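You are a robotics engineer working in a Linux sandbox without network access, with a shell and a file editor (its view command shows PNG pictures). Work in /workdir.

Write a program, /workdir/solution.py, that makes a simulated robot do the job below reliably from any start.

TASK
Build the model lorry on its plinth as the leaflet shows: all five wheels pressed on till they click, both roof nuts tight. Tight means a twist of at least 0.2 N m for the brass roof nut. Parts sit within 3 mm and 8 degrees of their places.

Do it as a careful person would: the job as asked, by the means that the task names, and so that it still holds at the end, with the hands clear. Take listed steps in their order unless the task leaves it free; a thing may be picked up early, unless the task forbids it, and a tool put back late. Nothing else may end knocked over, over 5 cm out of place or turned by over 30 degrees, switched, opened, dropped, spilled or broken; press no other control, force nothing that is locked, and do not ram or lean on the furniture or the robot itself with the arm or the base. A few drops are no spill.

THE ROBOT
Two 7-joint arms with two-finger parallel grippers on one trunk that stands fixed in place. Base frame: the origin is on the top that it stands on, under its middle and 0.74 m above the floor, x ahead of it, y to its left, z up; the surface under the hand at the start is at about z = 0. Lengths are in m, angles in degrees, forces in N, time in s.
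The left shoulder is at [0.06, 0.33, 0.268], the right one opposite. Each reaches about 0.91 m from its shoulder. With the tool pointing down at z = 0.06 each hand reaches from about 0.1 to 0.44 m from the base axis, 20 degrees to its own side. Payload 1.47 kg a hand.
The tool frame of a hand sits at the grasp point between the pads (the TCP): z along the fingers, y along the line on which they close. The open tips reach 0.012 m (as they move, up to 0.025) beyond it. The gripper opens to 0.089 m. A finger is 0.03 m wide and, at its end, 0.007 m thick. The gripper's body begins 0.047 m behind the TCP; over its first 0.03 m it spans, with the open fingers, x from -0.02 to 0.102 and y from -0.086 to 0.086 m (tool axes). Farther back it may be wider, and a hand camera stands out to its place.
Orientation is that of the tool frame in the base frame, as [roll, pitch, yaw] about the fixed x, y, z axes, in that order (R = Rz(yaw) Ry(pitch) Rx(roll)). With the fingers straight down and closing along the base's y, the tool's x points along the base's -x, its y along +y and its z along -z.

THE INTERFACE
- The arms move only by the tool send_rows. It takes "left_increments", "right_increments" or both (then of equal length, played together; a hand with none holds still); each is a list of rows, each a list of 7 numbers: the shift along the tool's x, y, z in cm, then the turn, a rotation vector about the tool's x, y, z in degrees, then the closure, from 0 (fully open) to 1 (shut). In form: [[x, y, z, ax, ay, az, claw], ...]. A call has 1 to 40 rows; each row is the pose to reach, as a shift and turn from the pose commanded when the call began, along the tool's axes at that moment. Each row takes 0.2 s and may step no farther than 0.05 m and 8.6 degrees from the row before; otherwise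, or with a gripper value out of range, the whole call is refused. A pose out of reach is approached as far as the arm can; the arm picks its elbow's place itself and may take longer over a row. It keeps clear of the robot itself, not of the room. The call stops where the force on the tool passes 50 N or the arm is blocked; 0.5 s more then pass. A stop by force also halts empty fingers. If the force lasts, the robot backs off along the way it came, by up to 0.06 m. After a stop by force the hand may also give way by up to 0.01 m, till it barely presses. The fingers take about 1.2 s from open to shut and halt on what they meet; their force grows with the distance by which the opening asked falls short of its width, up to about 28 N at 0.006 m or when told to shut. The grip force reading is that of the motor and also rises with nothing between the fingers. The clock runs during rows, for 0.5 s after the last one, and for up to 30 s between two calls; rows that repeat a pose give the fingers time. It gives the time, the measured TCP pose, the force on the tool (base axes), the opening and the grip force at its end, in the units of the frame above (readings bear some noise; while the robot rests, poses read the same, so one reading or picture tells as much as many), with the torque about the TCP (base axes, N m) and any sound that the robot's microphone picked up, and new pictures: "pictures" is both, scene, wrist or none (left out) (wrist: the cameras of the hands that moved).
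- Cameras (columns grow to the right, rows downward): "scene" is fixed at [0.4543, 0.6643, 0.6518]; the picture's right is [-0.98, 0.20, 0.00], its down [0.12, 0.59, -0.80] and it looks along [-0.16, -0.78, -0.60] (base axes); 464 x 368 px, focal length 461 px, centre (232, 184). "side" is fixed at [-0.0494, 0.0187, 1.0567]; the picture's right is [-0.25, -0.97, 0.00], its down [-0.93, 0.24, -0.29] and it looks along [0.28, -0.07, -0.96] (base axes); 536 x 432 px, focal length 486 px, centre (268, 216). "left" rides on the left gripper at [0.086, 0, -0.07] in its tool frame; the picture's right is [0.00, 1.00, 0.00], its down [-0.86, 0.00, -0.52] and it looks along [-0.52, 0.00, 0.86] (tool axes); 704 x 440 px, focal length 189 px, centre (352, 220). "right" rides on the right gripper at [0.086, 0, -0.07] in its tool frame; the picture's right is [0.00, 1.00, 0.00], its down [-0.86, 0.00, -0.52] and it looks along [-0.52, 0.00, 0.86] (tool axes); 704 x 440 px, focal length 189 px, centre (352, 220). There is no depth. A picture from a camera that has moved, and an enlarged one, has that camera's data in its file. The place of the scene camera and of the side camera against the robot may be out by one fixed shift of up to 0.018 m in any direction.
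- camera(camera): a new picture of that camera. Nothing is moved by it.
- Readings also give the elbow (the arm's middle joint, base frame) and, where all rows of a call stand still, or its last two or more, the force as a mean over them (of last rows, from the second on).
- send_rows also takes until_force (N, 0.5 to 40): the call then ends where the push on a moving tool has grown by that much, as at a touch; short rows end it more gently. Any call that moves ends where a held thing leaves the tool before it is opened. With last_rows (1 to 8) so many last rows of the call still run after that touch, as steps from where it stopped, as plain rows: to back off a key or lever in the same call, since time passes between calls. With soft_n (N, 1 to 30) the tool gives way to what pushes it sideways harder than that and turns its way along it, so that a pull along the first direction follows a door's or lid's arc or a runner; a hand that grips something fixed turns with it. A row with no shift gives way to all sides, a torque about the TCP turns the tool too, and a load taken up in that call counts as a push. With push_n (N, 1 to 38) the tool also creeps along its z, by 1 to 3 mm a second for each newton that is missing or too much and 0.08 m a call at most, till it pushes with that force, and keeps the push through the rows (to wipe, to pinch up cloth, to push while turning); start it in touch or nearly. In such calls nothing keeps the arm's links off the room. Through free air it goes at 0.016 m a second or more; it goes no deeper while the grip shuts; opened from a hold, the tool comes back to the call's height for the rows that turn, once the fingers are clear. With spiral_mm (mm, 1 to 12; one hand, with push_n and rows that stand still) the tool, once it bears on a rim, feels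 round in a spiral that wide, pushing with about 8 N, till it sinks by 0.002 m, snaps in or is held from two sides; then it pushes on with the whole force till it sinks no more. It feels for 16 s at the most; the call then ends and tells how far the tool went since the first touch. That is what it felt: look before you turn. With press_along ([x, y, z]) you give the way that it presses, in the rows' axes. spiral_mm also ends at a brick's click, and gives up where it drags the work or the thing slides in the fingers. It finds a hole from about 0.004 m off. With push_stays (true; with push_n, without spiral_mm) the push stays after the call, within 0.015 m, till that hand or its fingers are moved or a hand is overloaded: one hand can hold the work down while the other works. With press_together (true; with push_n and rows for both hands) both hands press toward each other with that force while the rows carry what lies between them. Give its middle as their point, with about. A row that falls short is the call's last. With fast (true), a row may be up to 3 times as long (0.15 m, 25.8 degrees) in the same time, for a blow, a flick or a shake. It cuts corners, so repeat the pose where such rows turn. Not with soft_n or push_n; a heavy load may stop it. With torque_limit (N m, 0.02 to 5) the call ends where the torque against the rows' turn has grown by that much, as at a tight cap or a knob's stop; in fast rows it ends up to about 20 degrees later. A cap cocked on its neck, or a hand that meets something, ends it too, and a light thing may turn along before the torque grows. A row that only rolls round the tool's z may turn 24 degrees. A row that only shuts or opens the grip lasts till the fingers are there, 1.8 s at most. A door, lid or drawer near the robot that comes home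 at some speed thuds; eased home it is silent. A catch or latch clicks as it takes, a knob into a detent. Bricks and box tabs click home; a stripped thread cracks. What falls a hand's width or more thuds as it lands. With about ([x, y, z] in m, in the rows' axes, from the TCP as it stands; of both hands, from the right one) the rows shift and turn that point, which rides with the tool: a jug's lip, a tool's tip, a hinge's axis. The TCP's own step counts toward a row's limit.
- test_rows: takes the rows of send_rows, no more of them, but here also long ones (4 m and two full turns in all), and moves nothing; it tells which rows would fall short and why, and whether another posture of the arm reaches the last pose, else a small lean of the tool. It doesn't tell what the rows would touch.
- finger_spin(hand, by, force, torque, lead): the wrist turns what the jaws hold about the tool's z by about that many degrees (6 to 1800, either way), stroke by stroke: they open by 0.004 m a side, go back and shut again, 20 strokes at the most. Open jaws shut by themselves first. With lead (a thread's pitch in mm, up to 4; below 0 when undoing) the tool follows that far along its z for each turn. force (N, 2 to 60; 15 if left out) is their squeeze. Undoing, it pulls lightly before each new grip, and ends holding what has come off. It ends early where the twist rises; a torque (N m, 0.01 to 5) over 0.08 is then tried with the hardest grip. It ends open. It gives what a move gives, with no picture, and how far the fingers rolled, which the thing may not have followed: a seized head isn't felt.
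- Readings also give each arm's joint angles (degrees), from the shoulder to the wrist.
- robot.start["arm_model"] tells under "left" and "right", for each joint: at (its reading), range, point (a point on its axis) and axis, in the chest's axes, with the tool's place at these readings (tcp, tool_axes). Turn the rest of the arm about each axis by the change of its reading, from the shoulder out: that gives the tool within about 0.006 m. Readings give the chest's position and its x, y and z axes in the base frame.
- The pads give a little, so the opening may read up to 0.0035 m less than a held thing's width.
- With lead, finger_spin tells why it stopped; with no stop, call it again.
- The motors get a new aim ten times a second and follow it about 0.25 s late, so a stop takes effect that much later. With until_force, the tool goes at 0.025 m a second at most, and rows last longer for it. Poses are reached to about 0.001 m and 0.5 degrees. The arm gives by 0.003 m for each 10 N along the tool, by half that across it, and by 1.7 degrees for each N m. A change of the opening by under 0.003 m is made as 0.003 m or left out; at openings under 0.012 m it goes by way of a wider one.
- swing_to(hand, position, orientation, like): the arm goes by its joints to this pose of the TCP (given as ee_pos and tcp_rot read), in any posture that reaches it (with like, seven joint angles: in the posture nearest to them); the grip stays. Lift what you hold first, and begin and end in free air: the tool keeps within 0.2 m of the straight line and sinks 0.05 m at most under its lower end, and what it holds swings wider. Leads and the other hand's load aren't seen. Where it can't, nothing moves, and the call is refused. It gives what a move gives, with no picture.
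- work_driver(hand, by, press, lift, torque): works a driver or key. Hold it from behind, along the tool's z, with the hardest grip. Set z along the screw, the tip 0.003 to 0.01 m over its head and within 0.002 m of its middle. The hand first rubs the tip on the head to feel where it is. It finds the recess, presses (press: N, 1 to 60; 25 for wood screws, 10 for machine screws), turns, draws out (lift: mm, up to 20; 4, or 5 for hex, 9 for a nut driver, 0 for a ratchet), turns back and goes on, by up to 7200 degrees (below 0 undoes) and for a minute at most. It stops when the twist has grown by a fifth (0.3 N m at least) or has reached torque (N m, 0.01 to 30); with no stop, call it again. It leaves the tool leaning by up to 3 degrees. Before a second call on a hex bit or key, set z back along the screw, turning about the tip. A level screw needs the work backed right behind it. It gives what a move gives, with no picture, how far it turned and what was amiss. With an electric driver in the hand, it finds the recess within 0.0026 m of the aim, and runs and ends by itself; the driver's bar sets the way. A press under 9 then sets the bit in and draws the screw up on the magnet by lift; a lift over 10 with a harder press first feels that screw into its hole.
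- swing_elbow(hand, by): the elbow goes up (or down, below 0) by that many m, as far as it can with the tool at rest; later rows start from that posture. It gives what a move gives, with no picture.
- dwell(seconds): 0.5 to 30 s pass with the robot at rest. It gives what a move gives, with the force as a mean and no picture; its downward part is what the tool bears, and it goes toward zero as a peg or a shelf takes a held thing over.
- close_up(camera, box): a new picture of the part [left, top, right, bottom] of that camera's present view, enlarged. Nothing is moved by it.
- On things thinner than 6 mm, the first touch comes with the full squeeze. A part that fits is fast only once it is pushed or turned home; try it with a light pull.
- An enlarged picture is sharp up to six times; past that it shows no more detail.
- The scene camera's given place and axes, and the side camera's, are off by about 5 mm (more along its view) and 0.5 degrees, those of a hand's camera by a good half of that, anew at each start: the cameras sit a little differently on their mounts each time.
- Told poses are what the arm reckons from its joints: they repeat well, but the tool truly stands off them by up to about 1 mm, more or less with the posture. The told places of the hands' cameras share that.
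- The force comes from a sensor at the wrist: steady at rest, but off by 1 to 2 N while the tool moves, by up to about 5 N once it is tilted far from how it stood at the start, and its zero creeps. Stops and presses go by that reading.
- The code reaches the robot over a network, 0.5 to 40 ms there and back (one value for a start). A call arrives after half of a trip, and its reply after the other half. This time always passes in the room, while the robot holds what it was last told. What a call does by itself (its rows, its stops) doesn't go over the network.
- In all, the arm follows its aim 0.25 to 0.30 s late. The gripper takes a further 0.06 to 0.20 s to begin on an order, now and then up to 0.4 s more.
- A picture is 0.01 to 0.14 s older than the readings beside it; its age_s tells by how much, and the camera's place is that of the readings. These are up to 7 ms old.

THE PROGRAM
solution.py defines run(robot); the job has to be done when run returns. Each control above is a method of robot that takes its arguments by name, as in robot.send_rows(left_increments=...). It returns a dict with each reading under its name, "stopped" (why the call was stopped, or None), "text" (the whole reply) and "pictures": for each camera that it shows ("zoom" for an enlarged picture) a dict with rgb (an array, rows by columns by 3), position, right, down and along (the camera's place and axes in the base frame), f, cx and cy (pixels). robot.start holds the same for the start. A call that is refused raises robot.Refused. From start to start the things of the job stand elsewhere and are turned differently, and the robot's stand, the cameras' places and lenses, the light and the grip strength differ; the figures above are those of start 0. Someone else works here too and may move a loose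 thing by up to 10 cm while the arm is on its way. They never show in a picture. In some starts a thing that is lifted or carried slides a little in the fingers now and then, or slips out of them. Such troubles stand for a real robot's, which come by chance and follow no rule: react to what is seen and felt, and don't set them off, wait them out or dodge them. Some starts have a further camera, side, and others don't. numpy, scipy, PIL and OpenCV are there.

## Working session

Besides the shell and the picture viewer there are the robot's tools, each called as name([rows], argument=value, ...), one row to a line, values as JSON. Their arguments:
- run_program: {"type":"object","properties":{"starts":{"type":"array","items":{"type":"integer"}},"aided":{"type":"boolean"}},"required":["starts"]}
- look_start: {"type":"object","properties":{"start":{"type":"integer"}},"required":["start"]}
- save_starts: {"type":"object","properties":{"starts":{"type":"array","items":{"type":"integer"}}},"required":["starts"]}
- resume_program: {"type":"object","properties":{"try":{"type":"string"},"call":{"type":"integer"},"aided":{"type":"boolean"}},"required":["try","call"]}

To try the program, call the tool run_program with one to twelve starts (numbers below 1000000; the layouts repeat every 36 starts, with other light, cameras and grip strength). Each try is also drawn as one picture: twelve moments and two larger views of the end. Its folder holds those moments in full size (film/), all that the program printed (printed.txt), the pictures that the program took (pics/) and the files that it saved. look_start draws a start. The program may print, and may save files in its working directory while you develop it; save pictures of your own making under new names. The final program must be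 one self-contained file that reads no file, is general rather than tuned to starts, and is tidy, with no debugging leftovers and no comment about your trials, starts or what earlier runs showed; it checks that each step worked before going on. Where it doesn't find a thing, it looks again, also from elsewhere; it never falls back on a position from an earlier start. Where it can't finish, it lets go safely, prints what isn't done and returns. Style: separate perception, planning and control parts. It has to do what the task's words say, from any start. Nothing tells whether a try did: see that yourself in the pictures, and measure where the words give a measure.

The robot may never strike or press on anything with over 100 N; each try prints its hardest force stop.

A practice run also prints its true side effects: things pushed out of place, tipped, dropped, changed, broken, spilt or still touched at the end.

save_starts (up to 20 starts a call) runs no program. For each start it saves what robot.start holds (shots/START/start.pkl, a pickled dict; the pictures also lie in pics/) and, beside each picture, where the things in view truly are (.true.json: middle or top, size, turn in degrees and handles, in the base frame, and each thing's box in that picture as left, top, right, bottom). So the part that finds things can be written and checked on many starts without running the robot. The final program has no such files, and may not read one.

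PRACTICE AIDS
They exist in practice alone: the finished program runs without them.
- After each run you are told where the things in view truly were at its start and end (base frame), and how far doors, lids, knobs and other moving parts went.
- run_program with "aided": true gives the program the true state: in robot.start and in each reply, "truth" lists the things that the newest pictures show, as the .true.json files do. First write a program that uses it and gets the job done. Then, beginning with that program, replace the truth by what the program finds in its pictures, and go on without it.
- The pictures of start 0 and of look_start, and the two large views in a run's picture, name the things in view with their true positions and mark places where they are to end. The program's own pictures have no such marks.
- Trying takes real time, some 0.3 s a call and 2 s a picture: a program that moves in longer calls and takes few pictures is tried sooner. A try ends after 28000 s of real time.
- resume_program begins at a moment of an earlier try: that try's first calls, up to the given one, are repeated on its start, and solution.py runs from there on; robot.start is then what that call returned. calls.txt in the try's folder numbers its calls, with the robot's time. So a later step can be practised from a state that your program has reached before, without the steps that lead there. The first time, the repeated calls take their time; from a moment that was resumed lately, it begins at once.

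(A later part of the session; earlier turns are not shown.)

```bash
cd /workdir && cat src/f2_fitter.py src/f3_builder.py
```

```text
class Fitter:
    """Takes parts up and sets them down."""

    # Where a part that sticks is tried next, across its way in (mm).
    PECKS = ((0, 0), (0, 0), (1.1, 0), (-1.1, 0), (0, 1.1), (0, -1.1), (1.5, 1.5), (-1.5, -1.5), (-1.5, 1.5), (1.5, -1.5))

    def __init__(self, bench, planner, pilot, scout):
        self.bench = bench
        self.planner = planner
        self.pilot = pilot
        self.scout = scout

    def bring(self, move):
        if move.part.kind in BASES:
            return self.shift(move)
        self.take(move)
        move.part.haunts.append((move.place.pose(move.place.short * MM), self.bench.bearer(move.place)))
        self.set_down(move.stand.arm, move.place)

    def take(self, move, lift=20 * MM):
        part, grasp, stand, arm = move.part, move.grasp, move.stand, move.stand.arm
        trace("plan", move)
        planned = part.pose
        self.pilot.travel(stand)
        self.scout.glance(arm)
        arm.grip(opened(grasp.width, TAKING_PLAY))
        self.pilot.go(arm, stand.hover)
        self.scout.inspect(arm, part, SEATED if any(self.bench.occupant(slot) is part for slot in SLOTS) else ASKEW)
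        tilted = np.linalg.norm(planned[2, :3] - part.pose[2, :3]) > 3 * DEG
        tool = (part.pose if tilted else slid(planned, part.pose)) @ inverse(planned) @ stand.tool
        part.mark()
        self.pilot.go(arm, raised(tool, arm.aim[2, 3]))
        self.pilot.go(arm, tool, until_force=TOUCH)
        if not arm.closes_on(grasp.width):
            arm.grip(opened(grasp.width, TAKING_PLAY))
            part.lose()
            raise Setback(f"the fingers missed the {part.kind.name}")
        arm.grasp = grasp
        part.put(inverse(grasp.tool), arm.palm)
        arm.move(shifted(arm.aim, lift * Z), stride=7 * MM)

    def carrying(self, arm, place, out, aside=(0, 0)):
        """The tool pose that holds the part so far out of a place, and a little aside (mm)."""
        offset = np.dot(aside, [X, np.cross(place.way, X)]) * MM
        if place.bearer:
            offset = self.bench.bearer(place).pose[:3, :3] @ offset
        return shifted(self.bench.goal(place, arm.held, out * MM), offset) @ inverse(arm.held.mounting)

    def sight(self, arm, place):
        """See the held part and what is to bear it in one picture."""
        part, bearer = arm.held, self.bench.bearer(place)
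        spot = self.bench.where(place)[:3, 3]
        around = frame(bearer) if place in SLOTS else cuboid(spot, (0.035, 0.035, 0.005))
        view = arm.look_at(np.vstack([frame(part, 4 * MM), around]))
        across = unit(np.cross(arm.tool[:3, 1], -Z))
        axes = np.transpose([across, np.cross(-Z, across), -Z])
        seen = self.bench.measure(view, part, IN_HAND, axes, 0.45) or self.bench.measure(view, part, SLIPPED, axes, 0.35)
        if bearer:
            self.scout.check(view, bearer.root, LOOSE)
            if bearer.bearer:
                self.bench.measure(view, bearer, SEATED / 2)
        if place.bearer and not seen:
            raise Setback(f"the {part.kind.name} is not as it was in the hand")

    def set_down(self, arm, place):
        stand = self.planner.putting(arm, place)
        if stand is None:
            raise Setback(f"no way to set the {arm.held.kind.name} down")
        trace("put", stand)
        self.pilot.travel(stand)
        self.scout.glance(arm)
        self.sight(arm, place)
        outside = self.carrying(arm, place, place.entry + 7)
        self.pilot.go(arm, raised(outside, stand.hover[2, 3]), stride=20 * MM)
        if not place.bearer:
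            arm.move(self.carrying(arm, place, -6), until_force=TOUCH)
            return self.release(arm, place)
        self.pilot.go(arm, outside, until_force=TOUCH)
        attempt = self.thread if place.threaded else self.lower if place.way[2] else self.slide_on
        for aside in self.PECKS:
            self.sight(arm, place)
            if attempt(arm, place, aside):
                return self.release(arm, place)
        self.pilot.go(arm, self.carrying(arm, place, place.entry + 7))
        raise Setback(f"the {arm.held.kind.name} does not go in")

    def _out(self, arm, place):
        out = self.bench.misfit(place, arm.held)[0] / MM
        trace("out", arm, place)
        return out

    def lower(self, arm, place, aside):
        """Let a part down till it touches. Unless it is home then, lift it off again."""
        self.pilot.go(arm, self.carrying(arm, place, min(self._out(arm, place), place.entry + 3), aside))
        arm.move(self.carrying(arm, place, -2.5, aside), stride=2 * MM, until_force=TOUCH)
        if self._out(arm, place) < place.short + 3:
            return True
        arm.move(shifted(arm.aim, 3.5 * MM * Z))
        return False

    def slide_on(self, arm, place, aside):
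        """Slide a wheel onto its axle. The plinth gives way too easily to be felt, so the first bit is seen."""
        self.pilot.go(arm, self.carrying(arm, place, place.entry + 3, aside))
        arm.move(self.carrying(arm, place, place.entry - 4.5, aside), stride=2.5 * MM, until_force=TOUCH)
        self.sight(arm, place)
        if self._out(arm, place) > place.entry - 2.8:
            arm.move(self.carrying(arm, place, place.entry + 4, aside))
            return False
        arm.move(self.carrying(arm, place, place.short), stride=2.5 * MM, until_force=TOUCH)
        return True

    def thread(self, arm, place, aside):
        """Start a nut on its stud with a light push, and try it with a light pull."""
        self.pilot.go(arm, self.carrying(arm, place, place.entry + 3, aside))
        unloaded = arm.force[2]
        arm.move(self.carrying(arm, place, 3, aside), stride=1.5 * MM, until_force=TOUCH)
        self._out(arm, place)
        arm.move(shifted(arm.aim, -1.8 * MM * Z))
        trace("pull", arm.force[2] - unloaded, arm.tool[2, 3] / MM)
        arm.roll(arm.stand.sweep, 15 * DEG)
        self._out(arm, place)
        for _ in range(5):
            arm.move(shifted(arm.aim, 0.9 * MM * Z))
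            trace("pull", arm.force[2] - unloaded, arm.tool[2, 3] / MM)
            if arm.force[2] - unloaded < -2:
                return True
        arm.move(shifted(arm.aim, 3 * MM * Z))
        arm.roll(-arm.stand.sweep)
        return False

    def release(self, arm, place):
        """Let go, lift the hand away and see how the part has come to rest."""
        part, bearer = arm.held, self.bench.bearer(place)
        if place.way[2] and not place.threaded:
            home = self.bench.goal(place, part, place.short * MM)
            part.pose = shifted(part.pose, (home[2, 3] - part.pose[2, 3]) * Z)
        part.hand_to(bearer)
        arm.grip(opened(arm.grasp.width, LEAVING_PLAY))
        self.pilot.go(arm, shifted(arm.aim, 0.045 * Z), stride=12 * MM)
        self.scout.inspect(arm, part, ASKEW if place.short else SEATED)
        trace("released", self.bench, place, part)

    def let_go(self, arm):
        """Lower what a hand holds onto whatever is under it, and leave it there."""
        arm.move(pose(arm.aim[:3, 3] * [1, 1, 0], arm.aim[:3, :3]), until_force=TOUCH)
        arm.held.lose()
        arm.grip(opened(arm.grasp.width, TAKING_PLAY))

    def shift(self, move):
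        """Carry the chassis or a rack to another site, barely off the table."""
        arm, lift = move.stand.arm, 7 * MM
        self.take(move, lift)
        there = self.carrying(arm, move.place, lift / MM)
        if arm.reaches(there):
            arm.move(there, stride=8 * MM, until_force=8)
        arm.move(shifted(arm.aim, -(lift + MM) * Z), stride=2 * MM, until_force=TOUCH)
        self.release(arm, move.place)


def rolled(first, second):
    """How far a hand that points down has been rolled on from one pose to another, up to nearly a turn."""
    return (heading(inverse(first) @ second) + 10 * DEG) % (2 * np.pi) - 10 * DEG


class Fastener:
    """Presses the wheels home and tightens the nuts."""

    # Twists (N m): the one at which a nut is taken to bear on the roof, and those asked of it in turn to call it tight.
    SNUG = 0.12
    TIGHT = (0.28, 0.25, 0.22)

    def __init__(self, bench, planner, pilot, scout):
        self.bench = bench
        self.planner = planner
        self.pilot = pilot
        self.scout = scout

    def _come_down(self, stand, part, opening):
        """Bring a hand to its stand at the lorry, steered by a look from the hover."""
        if stand is None:
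            raise DeadEnd(f"no way to get at the {part.kind.name}")
        trace("put", stand)
        arm, chassis, planned = stand.arm, self.bench.chassis, self.bench.chassis.pose
        self.pilot.travel(stand)
        self.scout.glance(arm)
        arm.grip(opening)
        self.pilot.go(arm, stand.hover)
        self.scout.check(arm.look_at(frame(part, 30 * MM)), chassis, LOOSE)
        tool = slid(stand.tool, chassis.pose @ inverse(planned) @ stand.tool)
        self.pilot.go(arm, raised(tool, arm.aim[2, 3]))
        self.pilot.go(arm, tool, until_force=TOUCH)
        return arm

    def squeeze(self, step, wheel):
        """Click a wheel home between the fingers, one on its hub and one behind the deck's pins."""
        arm = self._come_down(self.planner.squeezing(step), wheel, SQUEEZE_OPENING)
        clicks = arm.clicks
        for _ in range(3):
            if arm.clicks == clicks:
                arm.grip(0)
                arm.stay(3)
                trace("squeezed", arm, arm.clicks - clicks)
                arm.grip(0.07)
        if arm.clicks > clicks:
            wheel.put(step.pose(), self.bench.chassis)
        self.pilot.go(arm, shifted(arm.aim, 0.05 * Z), stride=12 * MM)
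        self.scout.inspect(arm, wheel, SEATED if arm.clicks > clicks else ASKEW)
        trace("released", self.bench, step, wheel)

    def press(self, step, wheel):
        """Click the steering wheel home with the shut fingertips."""
        arm = self._come_down(self.planner.pressing(step), wheel, 0)
        clicks, above = arm.clicks, arm.aim
        for force in (15, 22, 30):
            if arm.clicks == clicks:
                arm.move(shifted(above, -24 * MM * Z), stride=MM, until_force=force)
                trace("pressed", arm, arm.clicks - clicks, (above[2, 3] - arm.tool[2, 3]) / MM)
        self.pilot.go(arm, shifted(above, 0.03 * Z))

    def screw(self, step, nut):
        """Run a nut down stroke by stroke. The last ones are slow, or the whole lorry would turn."""
        stand = self.planner.screwing(step)
        arm = self._come_down(stand, nut, NUT_OPENING)
        strokes = range(int(9 * 2 * np.pi / stand.sweep))
        if not (any(self._stroke(arm, nut, stand.sweep, 23 * DEG, self.SNUG) for _ in strokes)
                and any(self._stroke(arm, nut, 90 * DEG, 3 * DEG, twist) for twist in self.TIGHT)):
            raise Setback("the nut does not come tight")
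        nut.put(step.pose(), self.bench.chassis)
        self.pilot.go(arm, shifted(arm.aim, 0.04 * Z), stride=12 * MM)
        self.scout.inspect(arm, nut, SEATED)
        trace("released", self.bench, step, nut)
        if self.bench.misfit(step, nut)[0] > 2.5 * MM:
            raise Setback("the nut is not down")

    def _stroke(self, arm, nut, angle, stride, twist):
        """Grip the nut, turn it, let go and turn back. Tells whether the twist rose so high."""
        start = arm.aim
        if not arm.closes_on(NUT_WIDTH):
            arm.grip(NUT_OPENING)
            nut.mark()
            nut.lose()
            raise Setback("the fingers missed the nut")
        stopped = arm.roll(angle, stride, torque_limit=twist)
        trace("stroke", arm, rolled(start, arm.tool) / DEG)
        arm.grip(NUT_OPENING)
        arm.roll(-rolled(start, arm.aim))
        if stopped:
            self.pilot.go(arm, start)
        return "torque" in str(stopped)


class Builder:
    """Works through the leaflet, and mends what goes wrong on the way."""

    ACTIONS = 24

    def __init__(self, robot):
        self.arms = [Arm(robot, side) for side in ("left", "right")]
        self.bench = Bench()
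        self.reach = Reach(self.bench, self.arms)
        self.planner = Planner(self.bench, self.reach)
        self.arranger = Arranger(self.bench, self.reach, self.planner)
        self.pilot = Pilot(self.arms, self.reach)
        self.scout = Scout(self.bench, self.reach, self.pilot)
        self.fitter = Fitter(self.bench, self.planner, self.pilot, self.scout)
        self.fastener = Fastener(self.bench, self.planner, self.pilot, self.scout)
        self.fitted = {}
        self.site = None
        self.towed = False
        self.tries_in_hand = 0

    @property
    def remaining(self):
        return [step for step in LEAFLET if step not in self.fitted]

    @property
    def clicks(self):
        return sum(arm.clicks for arm in self.arms)

    def build(self):
        if self.bench.room.field is None:
            self.scout.survey()
        for step in self.remaining:
            trace("step", self, step)
            if not self.carry_out(step):
                break
        self.finish()

    def carry_out(self, step):
        """Keep at a step till it is done, each time another way; at a dead end, with less room asked for the arms."""
        self.reach.shunned, self.reach.slack = [], 0.0
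        clicks = self.clicks
        for _ in range(self.ACTIONS):
            try:
                if self.advance(step, clicks):
                    return True
            except Setback as setback:
                print(f"At the {step.kind.name}: {setback}.")
                trace("setback", self, setback)
                if isinstance(setback, DeadEnd):
                    self.site = None
                    self.reach.slack += 5 * MM
                elif not isinstance(setback, Upset) and self.arms[0].stand:
                    self.reach.shunned.append(self.arms[0].stand)
                if self.reach.slack > 16 * MM:
                    break
        return False

    def advance(self, step, clicks):
        """Do the next thing that a step needs, from whatever state. Tells whether the step is done."""
        self.scout.search({step.kind, step.bearer, *BASES} if self.reach.slack else ())
        self.bench.level()
        if self.bench.bearer(step) not in self.bench.placed:
            raise DeadEnd(f"the {step.bearer.name} is not to be found")
        if arm := next((arm for arm in self.arms if arm.held), None):
            self.get_rid(arm, step)
        elif move := self.mend_site():
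            self.perform(move)
        elif part := self.bench.occupant(step):
            return self.make_fast(step, part, clicks)
        else:
            self.perform(self.fetching(step))
        return False

    def perform(self, move):
        self.tries_in_hand = 0
        self.fitter.bring(move)

    def mend_site(self):
        """A move toward a better site for the chassis, if it has come to stand where the arms cannot work on it."""
        if self.site is not None and np.less(gap(self.site, self.bench.chassis.pose), (0.02, 10 * DEG)).all():
            return None
        move = self.arranger.better_site(self.remaining)
        self.site = None if move else self.bench.chassis.pose
        return move

    def fetching(self, step):
        """The next move toward having a part in a step's place. A rack is drawn aside once at most."""
        parts = [part for part in self.bench.all(step.kind)
                 if part in self.bench.placed and part not in self.fitted.values()]
        move = self.planner.next_move(parts, step)
        rack = self.bench.all(WHEEL_RACK)[0]
        if (not move or move.cost > 2.2) and not self.towed and any(part.bearer is rack for part in parts):
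            tow = self.arranger.towing(rack)
            move, self.towed = tow or move, bool(tow)
        move = move or next(filter(None, map(self.arranger.clearing, parts)), None)
        if move is None:
            raise DeadEnd(f"no {step.kind.name} can be brought to its place")
        return move

    def get_rid(self, arm, step=None):
        """Go on with a part that a setback has left in the hand: two more tries at its place, then a stop for it."""
        again = step and arm.held.kind is step.kind and self.planner.putting(arm, step)
        places = [step] * 2 * bool(again) + list(self.planner.stowing(arm))
        if not places:
            raise DeadEnd(f"nowhere to put the {arm.held.kind.name}")
        self.tries_in_hand += 1
        self.fitter.set_down(arm, places[min(self.tries_in_hand, len(places)) - 1])

    def make_fast(self, step, part, clicks):
        if step.kind is NUT:
            self.fastener.screw(step, part)
        elif step.kind in (WHEEL, STEERING_WHEEL):
            if self.clicks == clicks:
                (self.fastener.squeeze if step.kind is WHEEL else self.fastener.press)(step, part)
            if self.clicks == clicks:
                raise Setback(f"the {step.kind.name} has not clicked")
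        self.fitted[step] = part
        return True

    def finish(self):
        """Put down what is still held, take the hands away and tell what is not done."""
        for arm in list(self.arms):
            for action in (self.get_rid, self.fitter.let_go, self.pilot.park):
                try:
                    if arm.held or action == self.pilot.park:
                        action(arm)
                except Setback as setback:
                    print(f"At the end: {setback}.")
        names = [step.kind.name for step in self.remaining]
        print("Not done: " + ", ".join(names) + "." if names else "The lorry is built.")


def run(robot):
    Builder(robot).build()
```

```bash
cd /workdir && cat mk.sh exp/j0.py exp/dev.py exp/feas.py brief.py dev_tools.py
```

```text
#!/bin/bash
# build: src/*.py in order; with an argument, that experiment file is appended (it may redefine run)
cd /workdir; (cat src/*.py; [ -n "$1" ] && cat exp/dev.py $@) > solution.py; python -c "import solution"



import pickle, time, os, glob
np.set_printoptions(precision=2, suppress=True, linewidth=170)
VIEWS, STATES, LOG, CALLS = [], {}, open('log.txt', 'w'), [0]
RESUME = None
def say(*a):
    print(CALLS[0], *a, file=LOG, flush=True)
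_view0 = Arm._view
def _logged(self, picture):
    v = _view0(self, picture)
    with open('views.pkl', 'ab') as f:
        pickle.dump(dict(clock=self.reading['clock'], side=self.side, tool=self.tool, opening=self.opening, mount=self.mount, call=CALLS[0],
                      f=v.focal, centre=v.centre, sum=int(picture['rgb'][::7, ::7].sum()), posture=self.posture, state=snapshot(B[0], False) if B else None), f)
    return v
Arm._view = _logged
B = []
def snapshot(b, full=True):
    T = b.bench.things + [a.palm for a in sorted(b.arms, key=lambda a: a.side)]
    ix = lambda t: T.index(t) if t else None
    d = dict(things=[(t.mounting, ix(t.bearer)) for t in T], fitted={LEAFLET.index(s): T.index(t) for s, t in b.fitted.items()})
    if full:
        d.update(heights=b.bench.room.heights.astype(np.float16), first=b.arms[0].side, site=b.site, lore=[(t.last_seen, [(m, ix(x)) for m, x in t.haunts]) for t in T],
                 arms={a.side: dict(reading={k: v for k, v in a.reading.items() if k not in ('pictures', 'truth')}, aim=a.aim, claw=a.claw, mount=a.mount, calibrated=a.calibrated) for a in b.arms},
                 more={a.side: (a.stand and (a.stand.tool, a.stand.hover, a.stand.gate, a.stand.above, a.stand.cost, a.stand.sweep), a.grasp and (a.grasp.tool, a.grasp.width, a.grasp.flaw)) for a in b.arms})
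    return d
def restore(b, d):
    T = b.bench.things + [a.palm for a in sorted(b.arms, key=lambda a: a.side)]
    for t, (m, i) in zip(T, d['things']): t.put(m, None if i is None else T[i])
    b.fitted.update({LEAFLET[s]: T[t] for s, t in d['fitted'].items()})
    if 'heights' in d:
        b.bench.room.heights = d['heights'].astype(float); b.bench.room.settle(); b.site = d.get('site')
        for a in b.arms: a.__dict__.update(d['arms'][a.side])
        for t, (seen, haunts) in zip(T, d.get('lore', [])): t.last_seen, t.haunts = seen, [(m, None if i is None else T[i]) for m, i in haunts]
        for a in b.arms if 'more' in d else []:
            s, g = d['more'][a.side]; a.stand, a.grasp = s and Stand(a, *s), g and Grasp(*g)
        b.arms.sort(key=lambda a: a.side != d['first'])
def keep(b, key=None):
    STATES[key or CALLS[0]] = snapshot(b); pickle.dump(STATES, open('states.pkl', 'wb'))
def tw(t): return np.r_[t[:3] / MM, t[3:] / DEG].round(1)
TRUTH = [None]
def versus(kind, where):
    m = carry(where, kind.shape.middle); T = TRUTH[0] or []
    T = T['things'] if isinstance(T, dict) else T
    t = min(T, key=lambda t: np.linalg.norm(t['centre'] - m), default=None)
    return 'err %s' % ((m - t['centre']) / MM).round(1) if t and np.linalg.norm(t['centre'] - m) < .012 else ''
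def told(s): return '%s lean %.0f %s cost %.2f ret %.2f sweep %.0f' % (s.arm.side, np.arccos(min(1, -s.tool[2, 2])) / DEG, (s.above / DEG).round().astype(int), s.cost, np.hypot(*(s.gate - s.tool)[:2, 3]), s.sweep / DEG)
def mis(bench, place, part): return 'out %.1f aside %.1f turn %.1f' % tuple(np.array(bench.misfit(place, part)) / [MM, MM, DEG])
def trace(tag, *a):
    if tag == 'measure': say('    measure', a[0].kind.name, 's %.2f m %.3f c %.2f' % (a[1].support, a[2], a[3]), tw(np.r_[a[1].pose[:3, 3] - a[0].pose[:3, 3], to_twist(a[1].pose @ inverse(a[0].pose))[3:]]), versus(a[0].kind, a[1].pose))
    elif tag == 'identify':
        r = sorted(((round(float(f.support), 2), t.kind.name, (f.pose[:3, 3] / MM).round(), f.pose[2, :3].round(1)) for t, f in a[0].items()), key=lambda x: -x[0])[:2]
        if r and r[0][0] > .2: say('  identify', *r[0], '|', *r[1][:2] if len(r) > 1 else '')
    elif tag == 'mount': say('mount', tw(to_twist(inverse(CAMERA) @ a[0].pose)), round(a[0].support, 2))
    elif tag == 'plan':
        m = a[0]; say('  plan', m.part.kind.name, (m.part.middle / MM).round(), 'to', m.place.bearer.name if m.place.bearer else 'TABLE %s' % np.round(m.place.spot), 'w %.1f' % (m.grasp.width / MM), 'tip', (carry(m.grasp.tool, tip_reach(m.grasp.width) * Z) / MM).round(), 'total %.2f' % m.cost, told(m.stand))
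    elif tag == 'put': say('  put', told(a[0]))
    elif tag == 'grip': say('    grip %.1f (%.1f)' % (a[0].opening / MM, a[1] / MM), a[0].reading[a[0].side + '_gripper_force'])
    elif tag == 'out': say('   ', mis(B[0].bench, a[1], a[0].held), 'F', a[0].force, 'touch' if a[0].reading['stopped'] else '')
    elif tag == 'released': say('  released', mis(*a))
    elif tag == 'squeezed': say('  squeezed %.1f' % (a[0].opening / MM), a[1], a[0].force)
    elif tag == 'pressed': say('  pressed', a[1], '%.1f' % a[2])
    elif tag == 'stroke': say('  stroke %.0f z %.1f w %.1f' % (a[1], a[0].tool[2, 3] / MM, a[0].opening / MM), a[0].force, a[0].reading[a[0].side + '_ft_torque'], (a[0].posture / DEG).round())
    elif tag == 'step':
        say('STEP', LEAFLET.index(a[1]), a[1].kind.name, 'clock', a[0].arms[0].reading['clock'], 'real %.0f' % (time.time() - T0)); keep(a[0])
    elif tag == 'setback': say('SETBACK', a[1]); keep(a[0])
    else: say(' ', tag, *a)
T0 = time.time()
class Counted:
    def __init__(self, robot, start): self._r = robot; self.start = start; self.Refused = robot.Refused
    def __getattr__(self, name):
        def call(**k):
            try: r = getattr(self._r, name)(**k)
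            except self.Refused as e:
                say('   REFUSED', name, np.round(k.get('like', 0)), str(e)[:300]); raise
            CALLS[0] += 1
            if r.get('truth'): TRUTH[0] = r['truth']
            if name == 'test_rows' and 'short by' in r['text']: say('   ?', r['text'][:260])
            if r.get('heard') or (r.get('stopped') and ('until_force' not in k or 'asked' not in r['stopped'])): say('   !', name, str(r.get('stopped'))[:110], r.get('heard'))
            return r
        return call
def run(robot):
    import traceback
    start = robot.start
    if RESUME:
        folder, call = RESUME; CALLS[0] = call
        start = pickle.load(open(glob.glob(f'/workdir/runs/{folder}/**/first.pkl', recursive=True)[0], 'rb'))
    pickle.dump(start, open('first.pkl', 'wb'))
    b = Builder(Counted(robot, start)); B.append(b)
    if RESUME: restore(b, pickle.load(open(glob.glob(f'/workdir/runs/{folder}/**/states.pkl', recursive=True)[0], 'rb'))[call])
    try: (main if 'main' in globals() else Builder.build)(b)
    except Exception:
        say(traceback.format_exc()); print(traceback.format_exc()[-300:])
    keep(b, 'end')
    say('END real %.0f' % (time.time() - T0), 'fitted', len(b.fitted))
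from lab import *
import dev_tools as D
def short(s): return s.arm.side[0]+('%.0f'%(np.arccos(min(1,-s.tool[2,2]))/DEG) if s.tool[2,2]>-.999 else '')+('f' if abs(s.above[4])>2 else '')+('^' if np.hypot(*(s.gate-s.tool)[:2,3])>.01 else '')
def check(b,tag,verbose=False):
    out=[]; t0=time.time(); B=b.bench; B.level()
    for step in b.remaining:
        b.reach.slack=0
        for k in range(9):
            t1=time.time()
            try: m=b.mend_site() or b.fetching(step)
            except DeadEnd:
                b.reach.slack+=5*MM; out.append('[bolder]')
                if b.reach.slack<.016: continue
                out.append('[NO %s]'%step.kind.name); p=[t for t in B.all(step.kind) if t not in b.fitted.values()][0]; p.put(step.pose(),B.bearer(step)); b.fitted[step]=p; break
            if verbose: print('  ',m.part.kind.name,short(m.stand),'w %.1f'%(m.grasp.width/MM),'tip',(carry(m.grasp.tool,tip_reach(m.grasp.width)*Z)/MM).round(),'flaw %.2f cost %.2f'%(m.grasp.flaw,m.cost),'%.1fs'%(time.time()-t1))
            if m.part.kind in BASES:
                d=m.place.pose()[:3,3]-m.part.pose[:3,3]; out.append('SHIFT-%s(%.0f,%.0f,%.0f %s)'%(m.part.kind.name[:4],d[0]/MM,d[1]/MM,heading(m.place.pose()@inverse(m.part.pose))/DEG,short(m.stand)))
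            else: out.append(('' if m.part.kind is step.kind else m.part.kind.name[:4].upper()+':')+short(m.stand)+('' if m.place is step else '>slot' if m.place.bearer else '>table')+('(%.1f)'%m.cost if m.cost>2 else ''))
            if time.time()-t1>25: out.append('<%.0fs>'%(time.time()-t1))
            b.arms.sort(key=lambda a:a is not m.stand.arm); m.part.put(m.place.pose(),B.bearer(m.place))
            if m.place is step: b.fitted[step]=m.part; break
        f={WHEEL:b.planner.squeezing,STEERING_WHEEL:b.planner.pressing,NUT:b.planner.screwing}.get(step.kind)
        if f:
            s=f(step)
            if not s: out.append('[FAST]')
            elif s.cost>1.5 or 0<s.sweep<4: out.append('{%s %.1f %.0f}'%(short(s),s.cost,s.sweep/DEG))
    print(tag,' '.join(out),'%.0fs'%(time.time()-t0),flush=True)
if __name__=='__main__':
  for a in sys.argv[1:]:
    if a!='-v': check(D.from_truth(int(a)) if a.isdigit() else D.builder(a,34 if a=='018_start0' else 'end'),a,'-v' in sys.argv)
"""brief.py NNN [start] [-c n]: per start the steps' times and each setback with n lines before it"""
import sys,glob,re
a=sys.argv[1:]; n=int(a[a.index('-c')+1]) if '-c' in a else 0; m=int(a[a.index('-m')+1]) if '-m' in a else 5
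pat=a[0]+'_start'+(a[1] if len(a)>1 and a[1].isdigit() else '*')
for f in sorted(glob.glob(f'/workdir/runs/{pat}/log.txt'),key=lambda f:int(re.search(r'start(\d+)',f)[1])):
    L=open(f).read().splitlines(); print('==',f.split('/')[-2],L[-1][:80]); step='-'; k=0
    for i,l in enumerate(L):
        if ' STEP ' in l: step=' '.join(l.split()[2:4]); k=0
        if re.search('SETBACK|Error|REFUSED|thud|crack',l):
            k+=1
            if k<=m:
                for x in L[max(0,i-n):i]: print('      ',x[:150])
                print(f'  [{step}]',l[:150])
from lab import *
OLD=[0,1,6,10,11,12,13,14,15,16,17,18,2,3,4,5,7,8,9,19,20]   # new index -> index in states of runs <= 027
def states(run):
    S=pickle.load(open(glob.glob(f'/workdir/runs/{run}/**/states.pkl',recursive=True)[0],'rb'))
    if int(run[:3])<=27:
        for d in S.values(): convert(d)
    return S
def convert(d):
    T=[d['things'][i] for i in OLD]
    d['things']=[(m@pose(rotation=ON_EDGE) if 12<=k<16 else m,None if i is None else OLD.index(i)) for k,(m,i) in enumerate(T)]
    d['fitted']={s:OLD.index(t) for s,t in d['fitted'].items()}
    return d
def bench(d,palms=None):
    b=Bench(); T=b.things+(palms or [Thing(Kind('hand',Shape(),'dark')) for _ in range(2)])
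    for t,(place,i) in zip(T,d['things']): t.put(place,None if i is None else T[i])
    if 'heights' in d: b.room.heights=d['heights'].astype(float)
    return b
def builder(run,key='end'):
    class R:
        start=pickle.load(open(glob.glob(f'/workdir/runs/{run}/**/first.pkl',recursive=True)[0],'rb'))
    b=Builder(R); d=states(run)[key]
    T=b.bench.things+[a.palm for a in b.arms]
    for t,(place,i) in zip(T,d['things']): t.put(place,None if i is None else T[i])
    b.fitted.update({LEAFLET[s]:T[t] for s,t in d['fitted'].items()})
    b.bench.room.heights=d['heights'].astype(float); b.bench.room.settle()
    for a in b.arms: a.__dict__.update(d['arms'][a.side])
    for t,(seen,haunts) in zip(T,d.get('lore',[])): t.last_seen,t.haunts=seen,[(m,None if i is None else T[i]) for m,i in haunts]
    for a in b.arms if 'more' in d else []:
        s,g=d['more'][a.side]; a.stand,a.grasp=s and Stand(a,*s),g and Grasp(*g)
    b.arms.sort(key=lambda a:a.side!=d['first'])
    return b
def from_truth(i):
    class R: start=start(i)
    b=Builder(R); t=truth(i); B=b.bench
    def get(n): return [x for x in t if n in x['name']]
    def put(kind,c,yaw,k=0):
        th=B.all(kind)[k]; Rm=turn(Z,yaw*DEG); m=Rm@kind.shape.middle; th.put(pose([c[0]-m[0],c[1]-m[1],0],Rm)@kind.rests[0])
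    for n,kind in (('chassis',CHASSIS),('clockwork',CLOCKWORK),('bonnet',BONNET),('radiator',RADIATOR),('seat',SEAT),('cab roof',ROOF),('bed',BED),('steering',STEERING_WHEEL),('nut',NUT)):
        x=get(n)[0]; put(kind,x['centre'],x['yaw'])
    w=get('lorry wheel'); put(WHEEL_RACK,np.mean([x['centre'] for x in w],0),w[0]['yaw'])
    s=get('board'); c=np.mean([x['centre'] for x in s],0); d=np.subtract(get('tailboard')[0]['centre'],c); put(BOARD_RACK,c,np.arctan2(d[1],d[0])/DEG-90)
    P=np.vstack([carry(x.pose,x.kind.shape.corners) for x in B.placed]); lo,hi=P.min(0)-.12,P.max(0)+.12; S=B.room.spots
    B.room.heights[(S[...,0]<hi[0])&(S[...,1]>min(lo[1],-.5))&(S[...,1]<max(hi[1],.5))]=0; B.room.heights[S[...,0]<.9]*=(np.abs(S[...,1])>1.1)[S[...,0]<.9]; B.room.settle()
    return b
```

```bash
cd /workdir && ./mk.sh exp/j0.py && cat src/d2_reach.py src/c4_bench.py
```

```text
def skyline(points, cell=1.5 * MM):
    """The highest of the points over each spot."""
    points = points[np.argsort(-points[:, 2])]
    return points[np.unique(np.floor(points[:, :2] / cell) @ [1e4, 1], return_index=True)[1]]


def crowding(tool, opening, points):
    """The cost of bringing the hand straight down among some points: none with room to spare, infinite with none."""
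    hand, back = draw_hand(round(opening, 4), with_camera=True), inverse(tool)
    corners = carry(tool, hand.corners).reshape(-1, 8, 3)
    lowest = corners[..., 2].min()
    if lowest < 1.3 * MM:
        return np.inf
    low, high = corners.min(1).T[..., None] - 4 * MM, corners.max(1).T[..., None] + 4 * MM
    x, y, z = np.ascontiguousarray(points.T)
    near = ((z > low[2]) & (x > low[0]) & (x < high[0]) & (y > low[1]) & (y < high[1])).any(0)
    local, below = carry(back, points[near]), carry(back, tool[:3, 3] - 100 * Z)
    for skin, cost in ((3 * MM, 0.0), (1.3 * MM, 0.18)):
        if not len(local) or not len(local := local[hand.hides(local, below, -skin)]):
            return cost + 0.1 * (lowest < 2.4 * MM)
    return np.inf


@dataclass(eq=False)
class Stand:
    """An arm's way to a tool pose: from a gate at travel level to a hover, and straight down from there.

    above is the posture at the gate; sweep is how far the hand can roll on, once it is there.
    """
    arm: "Arm"
    tool: np.ndarray
    hover: np.ndarray
    gate: np.ndarray
    above: np.ndarray
    cost: float
    sweep: float = 0.0


def cheapest(options):
    return min(filter(None, options), key=lambda option: option.cost, default=None)


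def with_sweeps(stands):
    """Of one arm's stands all round an upright axis, those from which the hand can roll on for long."""
    kept = []
    for stand in stands:
        alike = [other.above[6] for other in stands if np.abs(other.above - stand.above)[:6].max() < 3 * DEG]
        for ahead in sorted(np.subtract(alike, stand.above[6])):
            if 0 < ahead - stand.sweep < 20 * DEG:
                stand.sweep = ahead
        if stand.sweep > 130 * DEG:
            stand.cost += 0.5 * max(290 * DEG - stand.sweep, 0)
            kept.append(stand)
    return kept


class Reach:
    """Finds postures and routes that keep an arm clear of the room and of the rest of the robot."""

    JOINT_ROOM = 4 * DEG
    CLEARANCE = 4 * MM
    RETREATS = (0.0, 0.06, 0.12)

    def __init__(self, bench, arms):
        self.bench = bench
        self.arms = arms
        self.shunned = []
        self.slack = 0.0

    def other(self, arm):
        return next(each for each in self.arms if each is not arm)

    def modes(self):
        """Each arm with each way of turning its wrist, and what it costs to take to that."""
        return sorted(((0.15 * rank + 0.6 * abs(wrist), arm, wrist) for rank, arm in enumerate(self.arms)
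                       for wrist in Chain.STYLES), key=lambda mode: mode[0])

    def clearance(self, arm, postures, other_posture=Chain.PARKED):
        """How far the arm keeps, in each posture, from the room and from the rest of the robot."""
        other = self.other(arm).chain
        centres, radii, inboard = arm.chain.balls(postures)
        other_centres, other_radii, _ = other.balls(other_posture[None])
        body = np.vstack([POLE_BALLS, other.column, np.c_[other_centres[0], other_radii]])
        gaps = self.bench.room.clearance(centres) - radii
        for balls, first in ((body, 0), (arm.chain.column, inboard)):
            apart = np.linalg.norm(centres[:, first:, None] - balls[:, :3], axis=-1) - balls[:, 3]
            gaps[:, first:] = np.minimum(gaps[:, first:], apart.min(-1) - radii[first:])
        return gaps.min(1)

    def _strain(self, arm, paths, style):
        """For each path of tool poses, the posture at its end and how near to its limits the arm comes on it."""
        postures, room = arm.chain.solve(np.reshape(paths, (-1, 4, 4)), style)
        clearance = self.clearance(arm, postures).reshape(len(paths), -1).min(1)
        postures, room = postures.reshape(len(paths), -1, 7), room.reshape(len(paths), -1).min(1)
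        sound = (room > self.JOINT_ROOM) & (clearance > self.CLEARANCE - self.slack) & (np.ptp(postures[..., 6], axis=1) < 2)
        strain = 0.7 * (1 - np.clip(room / (20 * DEG), 0, 1)) + 1 - np.minimum(clearance / 0.04, 1)
        return postures[:, -1], np.where(sound, strain, np.inf)

    def _approach(self, tool, retreat):
        """The poses from a hover up to a gate that lies so far back from the nearest of the robot's feet."""
        away = min(((tool[:3, 3] - foot) * [1, 1, 0] for foot in FEET), key=np.linalg.norm)
        lift = HOVER
        if retreat and tool[2, 3] < 0.05:
            lift = min(self.bench.surface(tool[:3, 3], within=0.08)[:, 2].max(initial=0) + 8 * MM, HOVER)
        hover = raised(tool, min(tool[2, 3] + lift, TRAVEL_LEVEL))
        gate = shifted(raised(tool, TRAVEL_LEVEL), retreat * unit(away))
        return hover, (hover + gate) / 2, gate

    def _passes(self, midway):
        return crowding(shifted(midway, -0.04 * Z), 0.06, self.bench.surface(midway[:3, 3])) < np.inf

    def stands(self, arm, wrist, tools):
        """For each of some tool poses the arm's best stand, or None."""
        found = [None] * len(tools)
        in_range = [index for index, tool in enumerate(tools) if np.linalg.norm(tool[:3, 3] - arm.chain.foot) < 0.92]
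        for rank, style in enumerate(Chain.STYLES[wrist]):
            wanted = [index for index in in_range if not found[index] or found[index].cost > 0.7]
            low = dict(zip(wanted, self._strain(arm, [tools[index] for index in wanted], style)[1])) if wanted else {}
            for retreat in self.RETREATS:
                paths = {index: self._approach(tools[index], retreat) for index in low if low[index] < np.inf}
                if not paths:
                    break
                for index, above, strain in zip(paths, *self._strain(arm, list(paths.values()), style)):
                    if strain < np.inf and (not retreat or self._passes(paths[index][1])):
                        cost = max(strain, low.pop(index)) + 0.2 * bool(rank) + 2 * retreat
                        stand = Stand(arm, tools[index], *paths[index][::2], above, cost)
                        found[index] = cheapest([found[index], stand])
        for stand in filter(None, found):
            stand.cost += self._misgiving(stand) + 0.02 * abs(stand.above[6] - arm.posture[6])
        return found

    def _misgiving(self, stand):
        """What speaks against a stand because others like it have led nowhere."""
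        return sum(0.8 for bad in self.shunned if bad.arm is stand.arm and np.abs(bad.above - stand.above).max() < 25 * DEG)

    def best_stand(self, tools, opening, points, turning=False, modes=None):
        """The best stand of either arm at any of some tool poses, with the hand coming down among some points."""
        fitting = [(tool, cost) for tool in tools if (cost := crowding(tool, opening, points)) < np.inf]
        best = None
        for surcharge, arm, wrist in modes or self.modes():
            if not best or surcharge < best.cost:
                stands = self.stands(arm, wrist, [tool for tool, _ in fitting])
                for stand, (_, cost) in zip(stands, fitting):
                    if stand:
                        stand.cost += cost + surcharge
                stands = list(filter(None, stands))
                best = cheapest([best, *(with_sweeps(stands) if turning else stands)])
        return best

    def lookouts(self, spot):
        """Stands from which a hand's camera has a spot of the table and its surroundings in view."""
        for arm in self._watchers(spot):
            x, y, _ = spot - arm.chain.foot
            bearing = np.arctan2(y, x)
            above = arm.chain.foot + np.clip(np.hypot(x, y), 0.24, 0.55) * turn(Z, bearing) @ X
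            yaws = bearing + (-1 if arm.posture[6] > 0 else 1) * np.array([90, 0, -90]) * DEG
            yield from self._aloft(arm, [pose(above, hand_down(yaw)) for yaw in yaws])

    def vantages(self, spots, outward):
        """Stands with a hand's camera right above one of some spots, looking back against a direction."""
        yaws = np.arctan2(outward[1], outward[0]) + np.array([0, 70, -70]) * DEG
        for spot, arm in itertools.product(spots, self._watchers(spots[0])):
            yield from self._aloft(arm, [pose(spot, hand_down(yaw)) @ pose(-CAMERA[:3, 3]) for yaw in yaws])

    def _watchers(self, spot):
        return sorted(self.arms, key=lambda arm: bool(arm.held) + abs(np.linalg.norm(spot - arm.chain.foot) - 0.35))

    def _aloft(self, arm, tools):
        wrist = Chain.wrist(arm.posture) if arm.held else 0
        return filter(None, self.stands(arm, wrist, [raised(tool, LOOKOUT_LEVEL) for tool in tools]))

    def routes(self, arm, goal):
        """Chains of postures that lead an arm to a goal through free air, the shortest first."""
        def ways_out(posture):
            tool, tucked = arm.chain.forward(posture[None])[0][0], arm.chain.tucked(posture)
            style = posture / DEG, Chain.STYLES[Chain.wrist(posture)][0][1]
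            lifted, room = arm.chain.solve([raised(tool, LOOKOUT_LEVEL)], style)
            ways = [[], [tucked], [np.r_[tucked[:6], 0]]]
            return ways + ([[lifted[0]], [lifted[0], tucked]] if room[0] > 0 else [])

        chains = [np.array([arm.posture, *out, *back[::-1], goal])
                  for out, back in itertools.product(ways_out(arm.posture), ways_out(goal))]
        for chain in sorted(chains, key=lambda chain: (np.abs(np.diff(chain, axis=0)).max(1) + 0.3).sum()):
            path = np.vstack([np.linspace(first, last, 4 + int(np.abs(last - first).max() / (4 * DEG)))
                              for first, last in zip(chain, chain[1:])])
            centres, radii, _ = arm.chain.balls(path)
            lowest = (centres[..., 2] - radii).min(1)
            clearance = self.clearance(arm, path, self.other(arm).posture)
            if (clearance.min() > min(0.02, clearance[0] - 2 * MM, clearance[-1] - 2 * MM)
                    and lowest.min() > min(FLIGHT_FLOOR, lowest[0] - 5 * MM, lowest[-1] - 5 * MM)):
                yield [leg for first, last in zip(chain, chain[1:]) for leg in self._legs(arm, first, last)]

    def _legs(self, arm, first, last):
        """A move by the joints, cut into pieces in which the tool keeps near to a straight line."""
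        places = arm.chain.forward(np.linspace(first, last, 9))[0][:, :3, 3]
        if np.linalg.norm(places - np.linspace(places[0], places[-1], 9), axis=1).max() < 0.12:
            return [last]
        return self._legs(arm, first, (first + last) / 2) + self._legs(arm, (first + last) / 2, last)


# How far a pose may be off what is known of it: shifts and turns.
LOOSE = np.array([4 * MM, 4 * MM, 0.6 * MM, 0.4 * DEG, 0.4 * DEG, 5 * DEG])
SEATED = np.array([1.5 * MM, 1.5 * MM, 2.5 * MM, 2 * DEG, 2 * DEG, 3 * DEG])
ASKEW = np.array([2 * MM, 2 * MM, 2.5 * MM, 8 * DEG, 8 * DEG, 8 * DEG])
IN_HAND = np.array([0.7 * MM, 0.4 * MM, 3 * MM, 0.5 * DEG, 1.5 * DEG, 0.5 * DEG])
SLIPPED = np.array([3 * MM, 0.4 * MM, 6 * MM, 1 * DEG, 12 * DEG, 1 * DEG])


class Bench:
    """All that is known of the kit and of the room."""

    def __init__(self):
        self.things = [Thing(kind) for kind in KIT]
        self.room = Room()
        self.chassis = self.all(CHASSIS)[0]
        for slot in SLOTS:
            self.things.append(Thing(slot.kind))
            self.things[-1].put(slot.pose(), self.bearer(slot))

    def all(self, kind):
        return [thing for thing in self.things if thing.kind is kind]

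    @property
    def lost(self):
        return [thing for thing in self.things if thing.mounting is None]

    @property
    def placed(self):
        return [thing for thing in self.things if thing.root.mounting is not None]

    @property
    def standing(self):
        return [thing for thing in self.placed if thing.bearer is None]

    def bearer(self, place):
        return self.all(place.bearer)[0] if place.bearer else None

    def where(self, place, out=0.0):
        return self.bearer(place).pose @ place.pose(out) if place.bearer else place.pose(out)

    def goal(self, place, part, out=0.0):
        """A part's pose so far out of a place, turned as little as can be from how it is now."""
        goals = self.where(place, out) @ part.kind.twins
        return goals[np.einsum("nij,ij->n", goals[:, :3, :3], part.pose[:3, :3]).argmax()]

    def misfit(self, place, part):
        """How far a part is out along the way into a place, how far off that way, and how far turned."""
        goal = self.goal(place, part)
        way = unit(self.where(place, 1.0)[:3, 3] - goal[:3, 3])
        shift = part.pose[:3, 3] - goal[:3, 3]
        tilt = np.arccos(np.clip(goal[:3, 2] @ part.pose[:3, 2], -1, 1))
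        return shift @ way, np.linalg.norm(np.cross(shift, way)), tilt if part.kind.turns > 2 else gap(goal, part.pose)[1]

    def occupant(self, place):
        """The part that sits in a place, or that waits there to be made fast."""
        for part in self.bearer(place).load:
            if part.kind is place.kind and part in self.placed:
                out, aside, turned = self.misfit(place, part)
                if -4 * MM < out < (2.8 + 2 * place.short) * MM and aside < 2.8 * MM and turned < (7 + 2.5 * place.short) * DEG:
                    return part
        return None

    @staticmethod
    @contextmanager
    def supposing(mountings):
        """Take some things to have other mountings for a while; with None, a thing is taken to be away."""
        kept = {thing: thing.mounting for thing in mountings}
        for thing in kept:
            thing.mounting = mountings[thing]
        yield
        for thing in kept:
            thing.mounting = kept[thing]

    def level(self):
        for thing in self.standing:
            thing.pose = thing.kind.levelled(thing.pose)

    def drawn(self, without=()):
        return [(thing.kind.shape, thing.pose) for thing in self.placed if thing not in without]

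    def surface(self, near, without=(), within=0.16):
        """Points all over the things round a point."""
        points = np.vstack([np.zeros((0, 3))] + [carry(where, shape.surface) for shape, where in self.drawn(without)
                                                 if np.linalg.norm(where[:3, 3] - near) < within + 2 * shape.radius])
        return points[np.linalg.norm(points - near, axis=1) < within]

    def _stage(self, view, thing):
        """Tell a view what may hide a thing and its load from it."""
        view.blockers = [(*view.hand, -1.5 * MM)] + [
            (shape, where, 0.5 * MM) for shape, where in self.drawn(thing.family)
            if np.linalg.norm(where[:3, 3] - thing.pose[:3, 3]) < 0.06 + shape.radius + thing.kind.shape.radius]

    def measure(self, view, thing, spread, axes=np.eye(3), needed=0.33):
        """Bring a thing's pose up to date from a view. Tells whether it was found near where it was taken to be."""
        self._stage(view, thing)
        shape, guess = thing.whole, thing.pose if thing.bearer else thing.kind.levelled(thing.pose)
        fit = track(view, shape, guess, spread, axes)
        missing, likeness = view.missing(shape, fit.pose), view.likeness(thing.kind, fit.pose)
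        fit.pose = settle_depth(view, shape, guess, fit.pose, spread, axes)
        trace("measure", thing, fit, missing, likeness)
        if fit.support < needed or missing > 0.002 / shape.radius + 0.02 or likeness < 0.15 and not thing.load:
            return False
        thing.pose = fit.pose
        return True

    def forget_moved(self, view):
        """Give up the poses of things where a wide view shows the bare table instead. Tells which."""
        moved = []
        for thing in self.standing:
            core = view.core(thing.whole, thing.pose, 5 * MM)
            if np.count_nonzero(core & view.open_table) > max(0.015 * np.count_nonzero(core), 12):
                trace("forgot", thing.kind.name)
                thing.mark()
                thing.lose()
                moved.append(thing)
        return moved

    def strangers(self, view):
        """For each patch of a wide view that may be a part not yet known, points on the table that frame it."""
        frames = []
        for patch in find_patches(view, view.covered(self.drawn() + [view.hand], 4 * MM)):
            pixels = np.argwhere(patch)[:, ::-1]
            middle, size = (pixels.min(0) + pixels.max(0)) / 2, np.ptp(pixels, axis=0)
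            spot = view.on_level(middle, 0.01)
            extent = size.max() * view.pixel_size(spot)
            if 0.012 < extent < 0.45 and unit(spot - view.camera[:3, 3])[2] < -0.55:
                frames.append(view.camera[:3, 3] + view.rays(middle + np.outer([-1, 1], 0.62 * size + 5)))
        return frames

    def explains(self, view, point):
        """Whether a known thing covers the pixel of a point."""
        column, row = np.rint(view.project(point)).astype(int)
        return view.covered(self.drawn(), 2 * MM)[row, column]

    def identify(self, view):
        """Give a pose to each lost thing that a close view shows. One that has been lost since the start is upright."""
        view.blockers = [(*view.hand, -1.5 * MM)]
        hidden = view.covered(self.drawn() + [view.hand], 3 * MM)
        for patch in find_patches(view, hidden):
            patch = ndimage.binary_fill_holes(patch)
            if patch.sum() * view.pixel_size(view.on_level(centroid(patch), 0)) ** 2 < (12 * MM) ** 2:
                continue
            fits = {}
            for kind, thing in {thing.kind: thing for thing in self.lost}.items():
                if view.showing(kind)[patch].mean() > 0.15:
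                    upright = thing.last_seen is None or kind in BASES
                    fits[thing] = recognise(view, patch, hidden, thing.whole, kind.rests[:1] if upright else kind.rests)
            best = max(fits, key=lambda thing: fits[thing].support, default=None)
            trace("identify", fits)
            if best and fits[best].support > 0.3:
                best.put(fits[best].pose)

    def map_room(self, view):
        self.room.carve(view, view.open_table | view.covered(self.drawn(), 5 * MM) & ~view.covered([view.hand], 0))
        for thing in self.standing:
            self.room.clear(thing.corners, 0.025)


def trace(*details):
    pass
```

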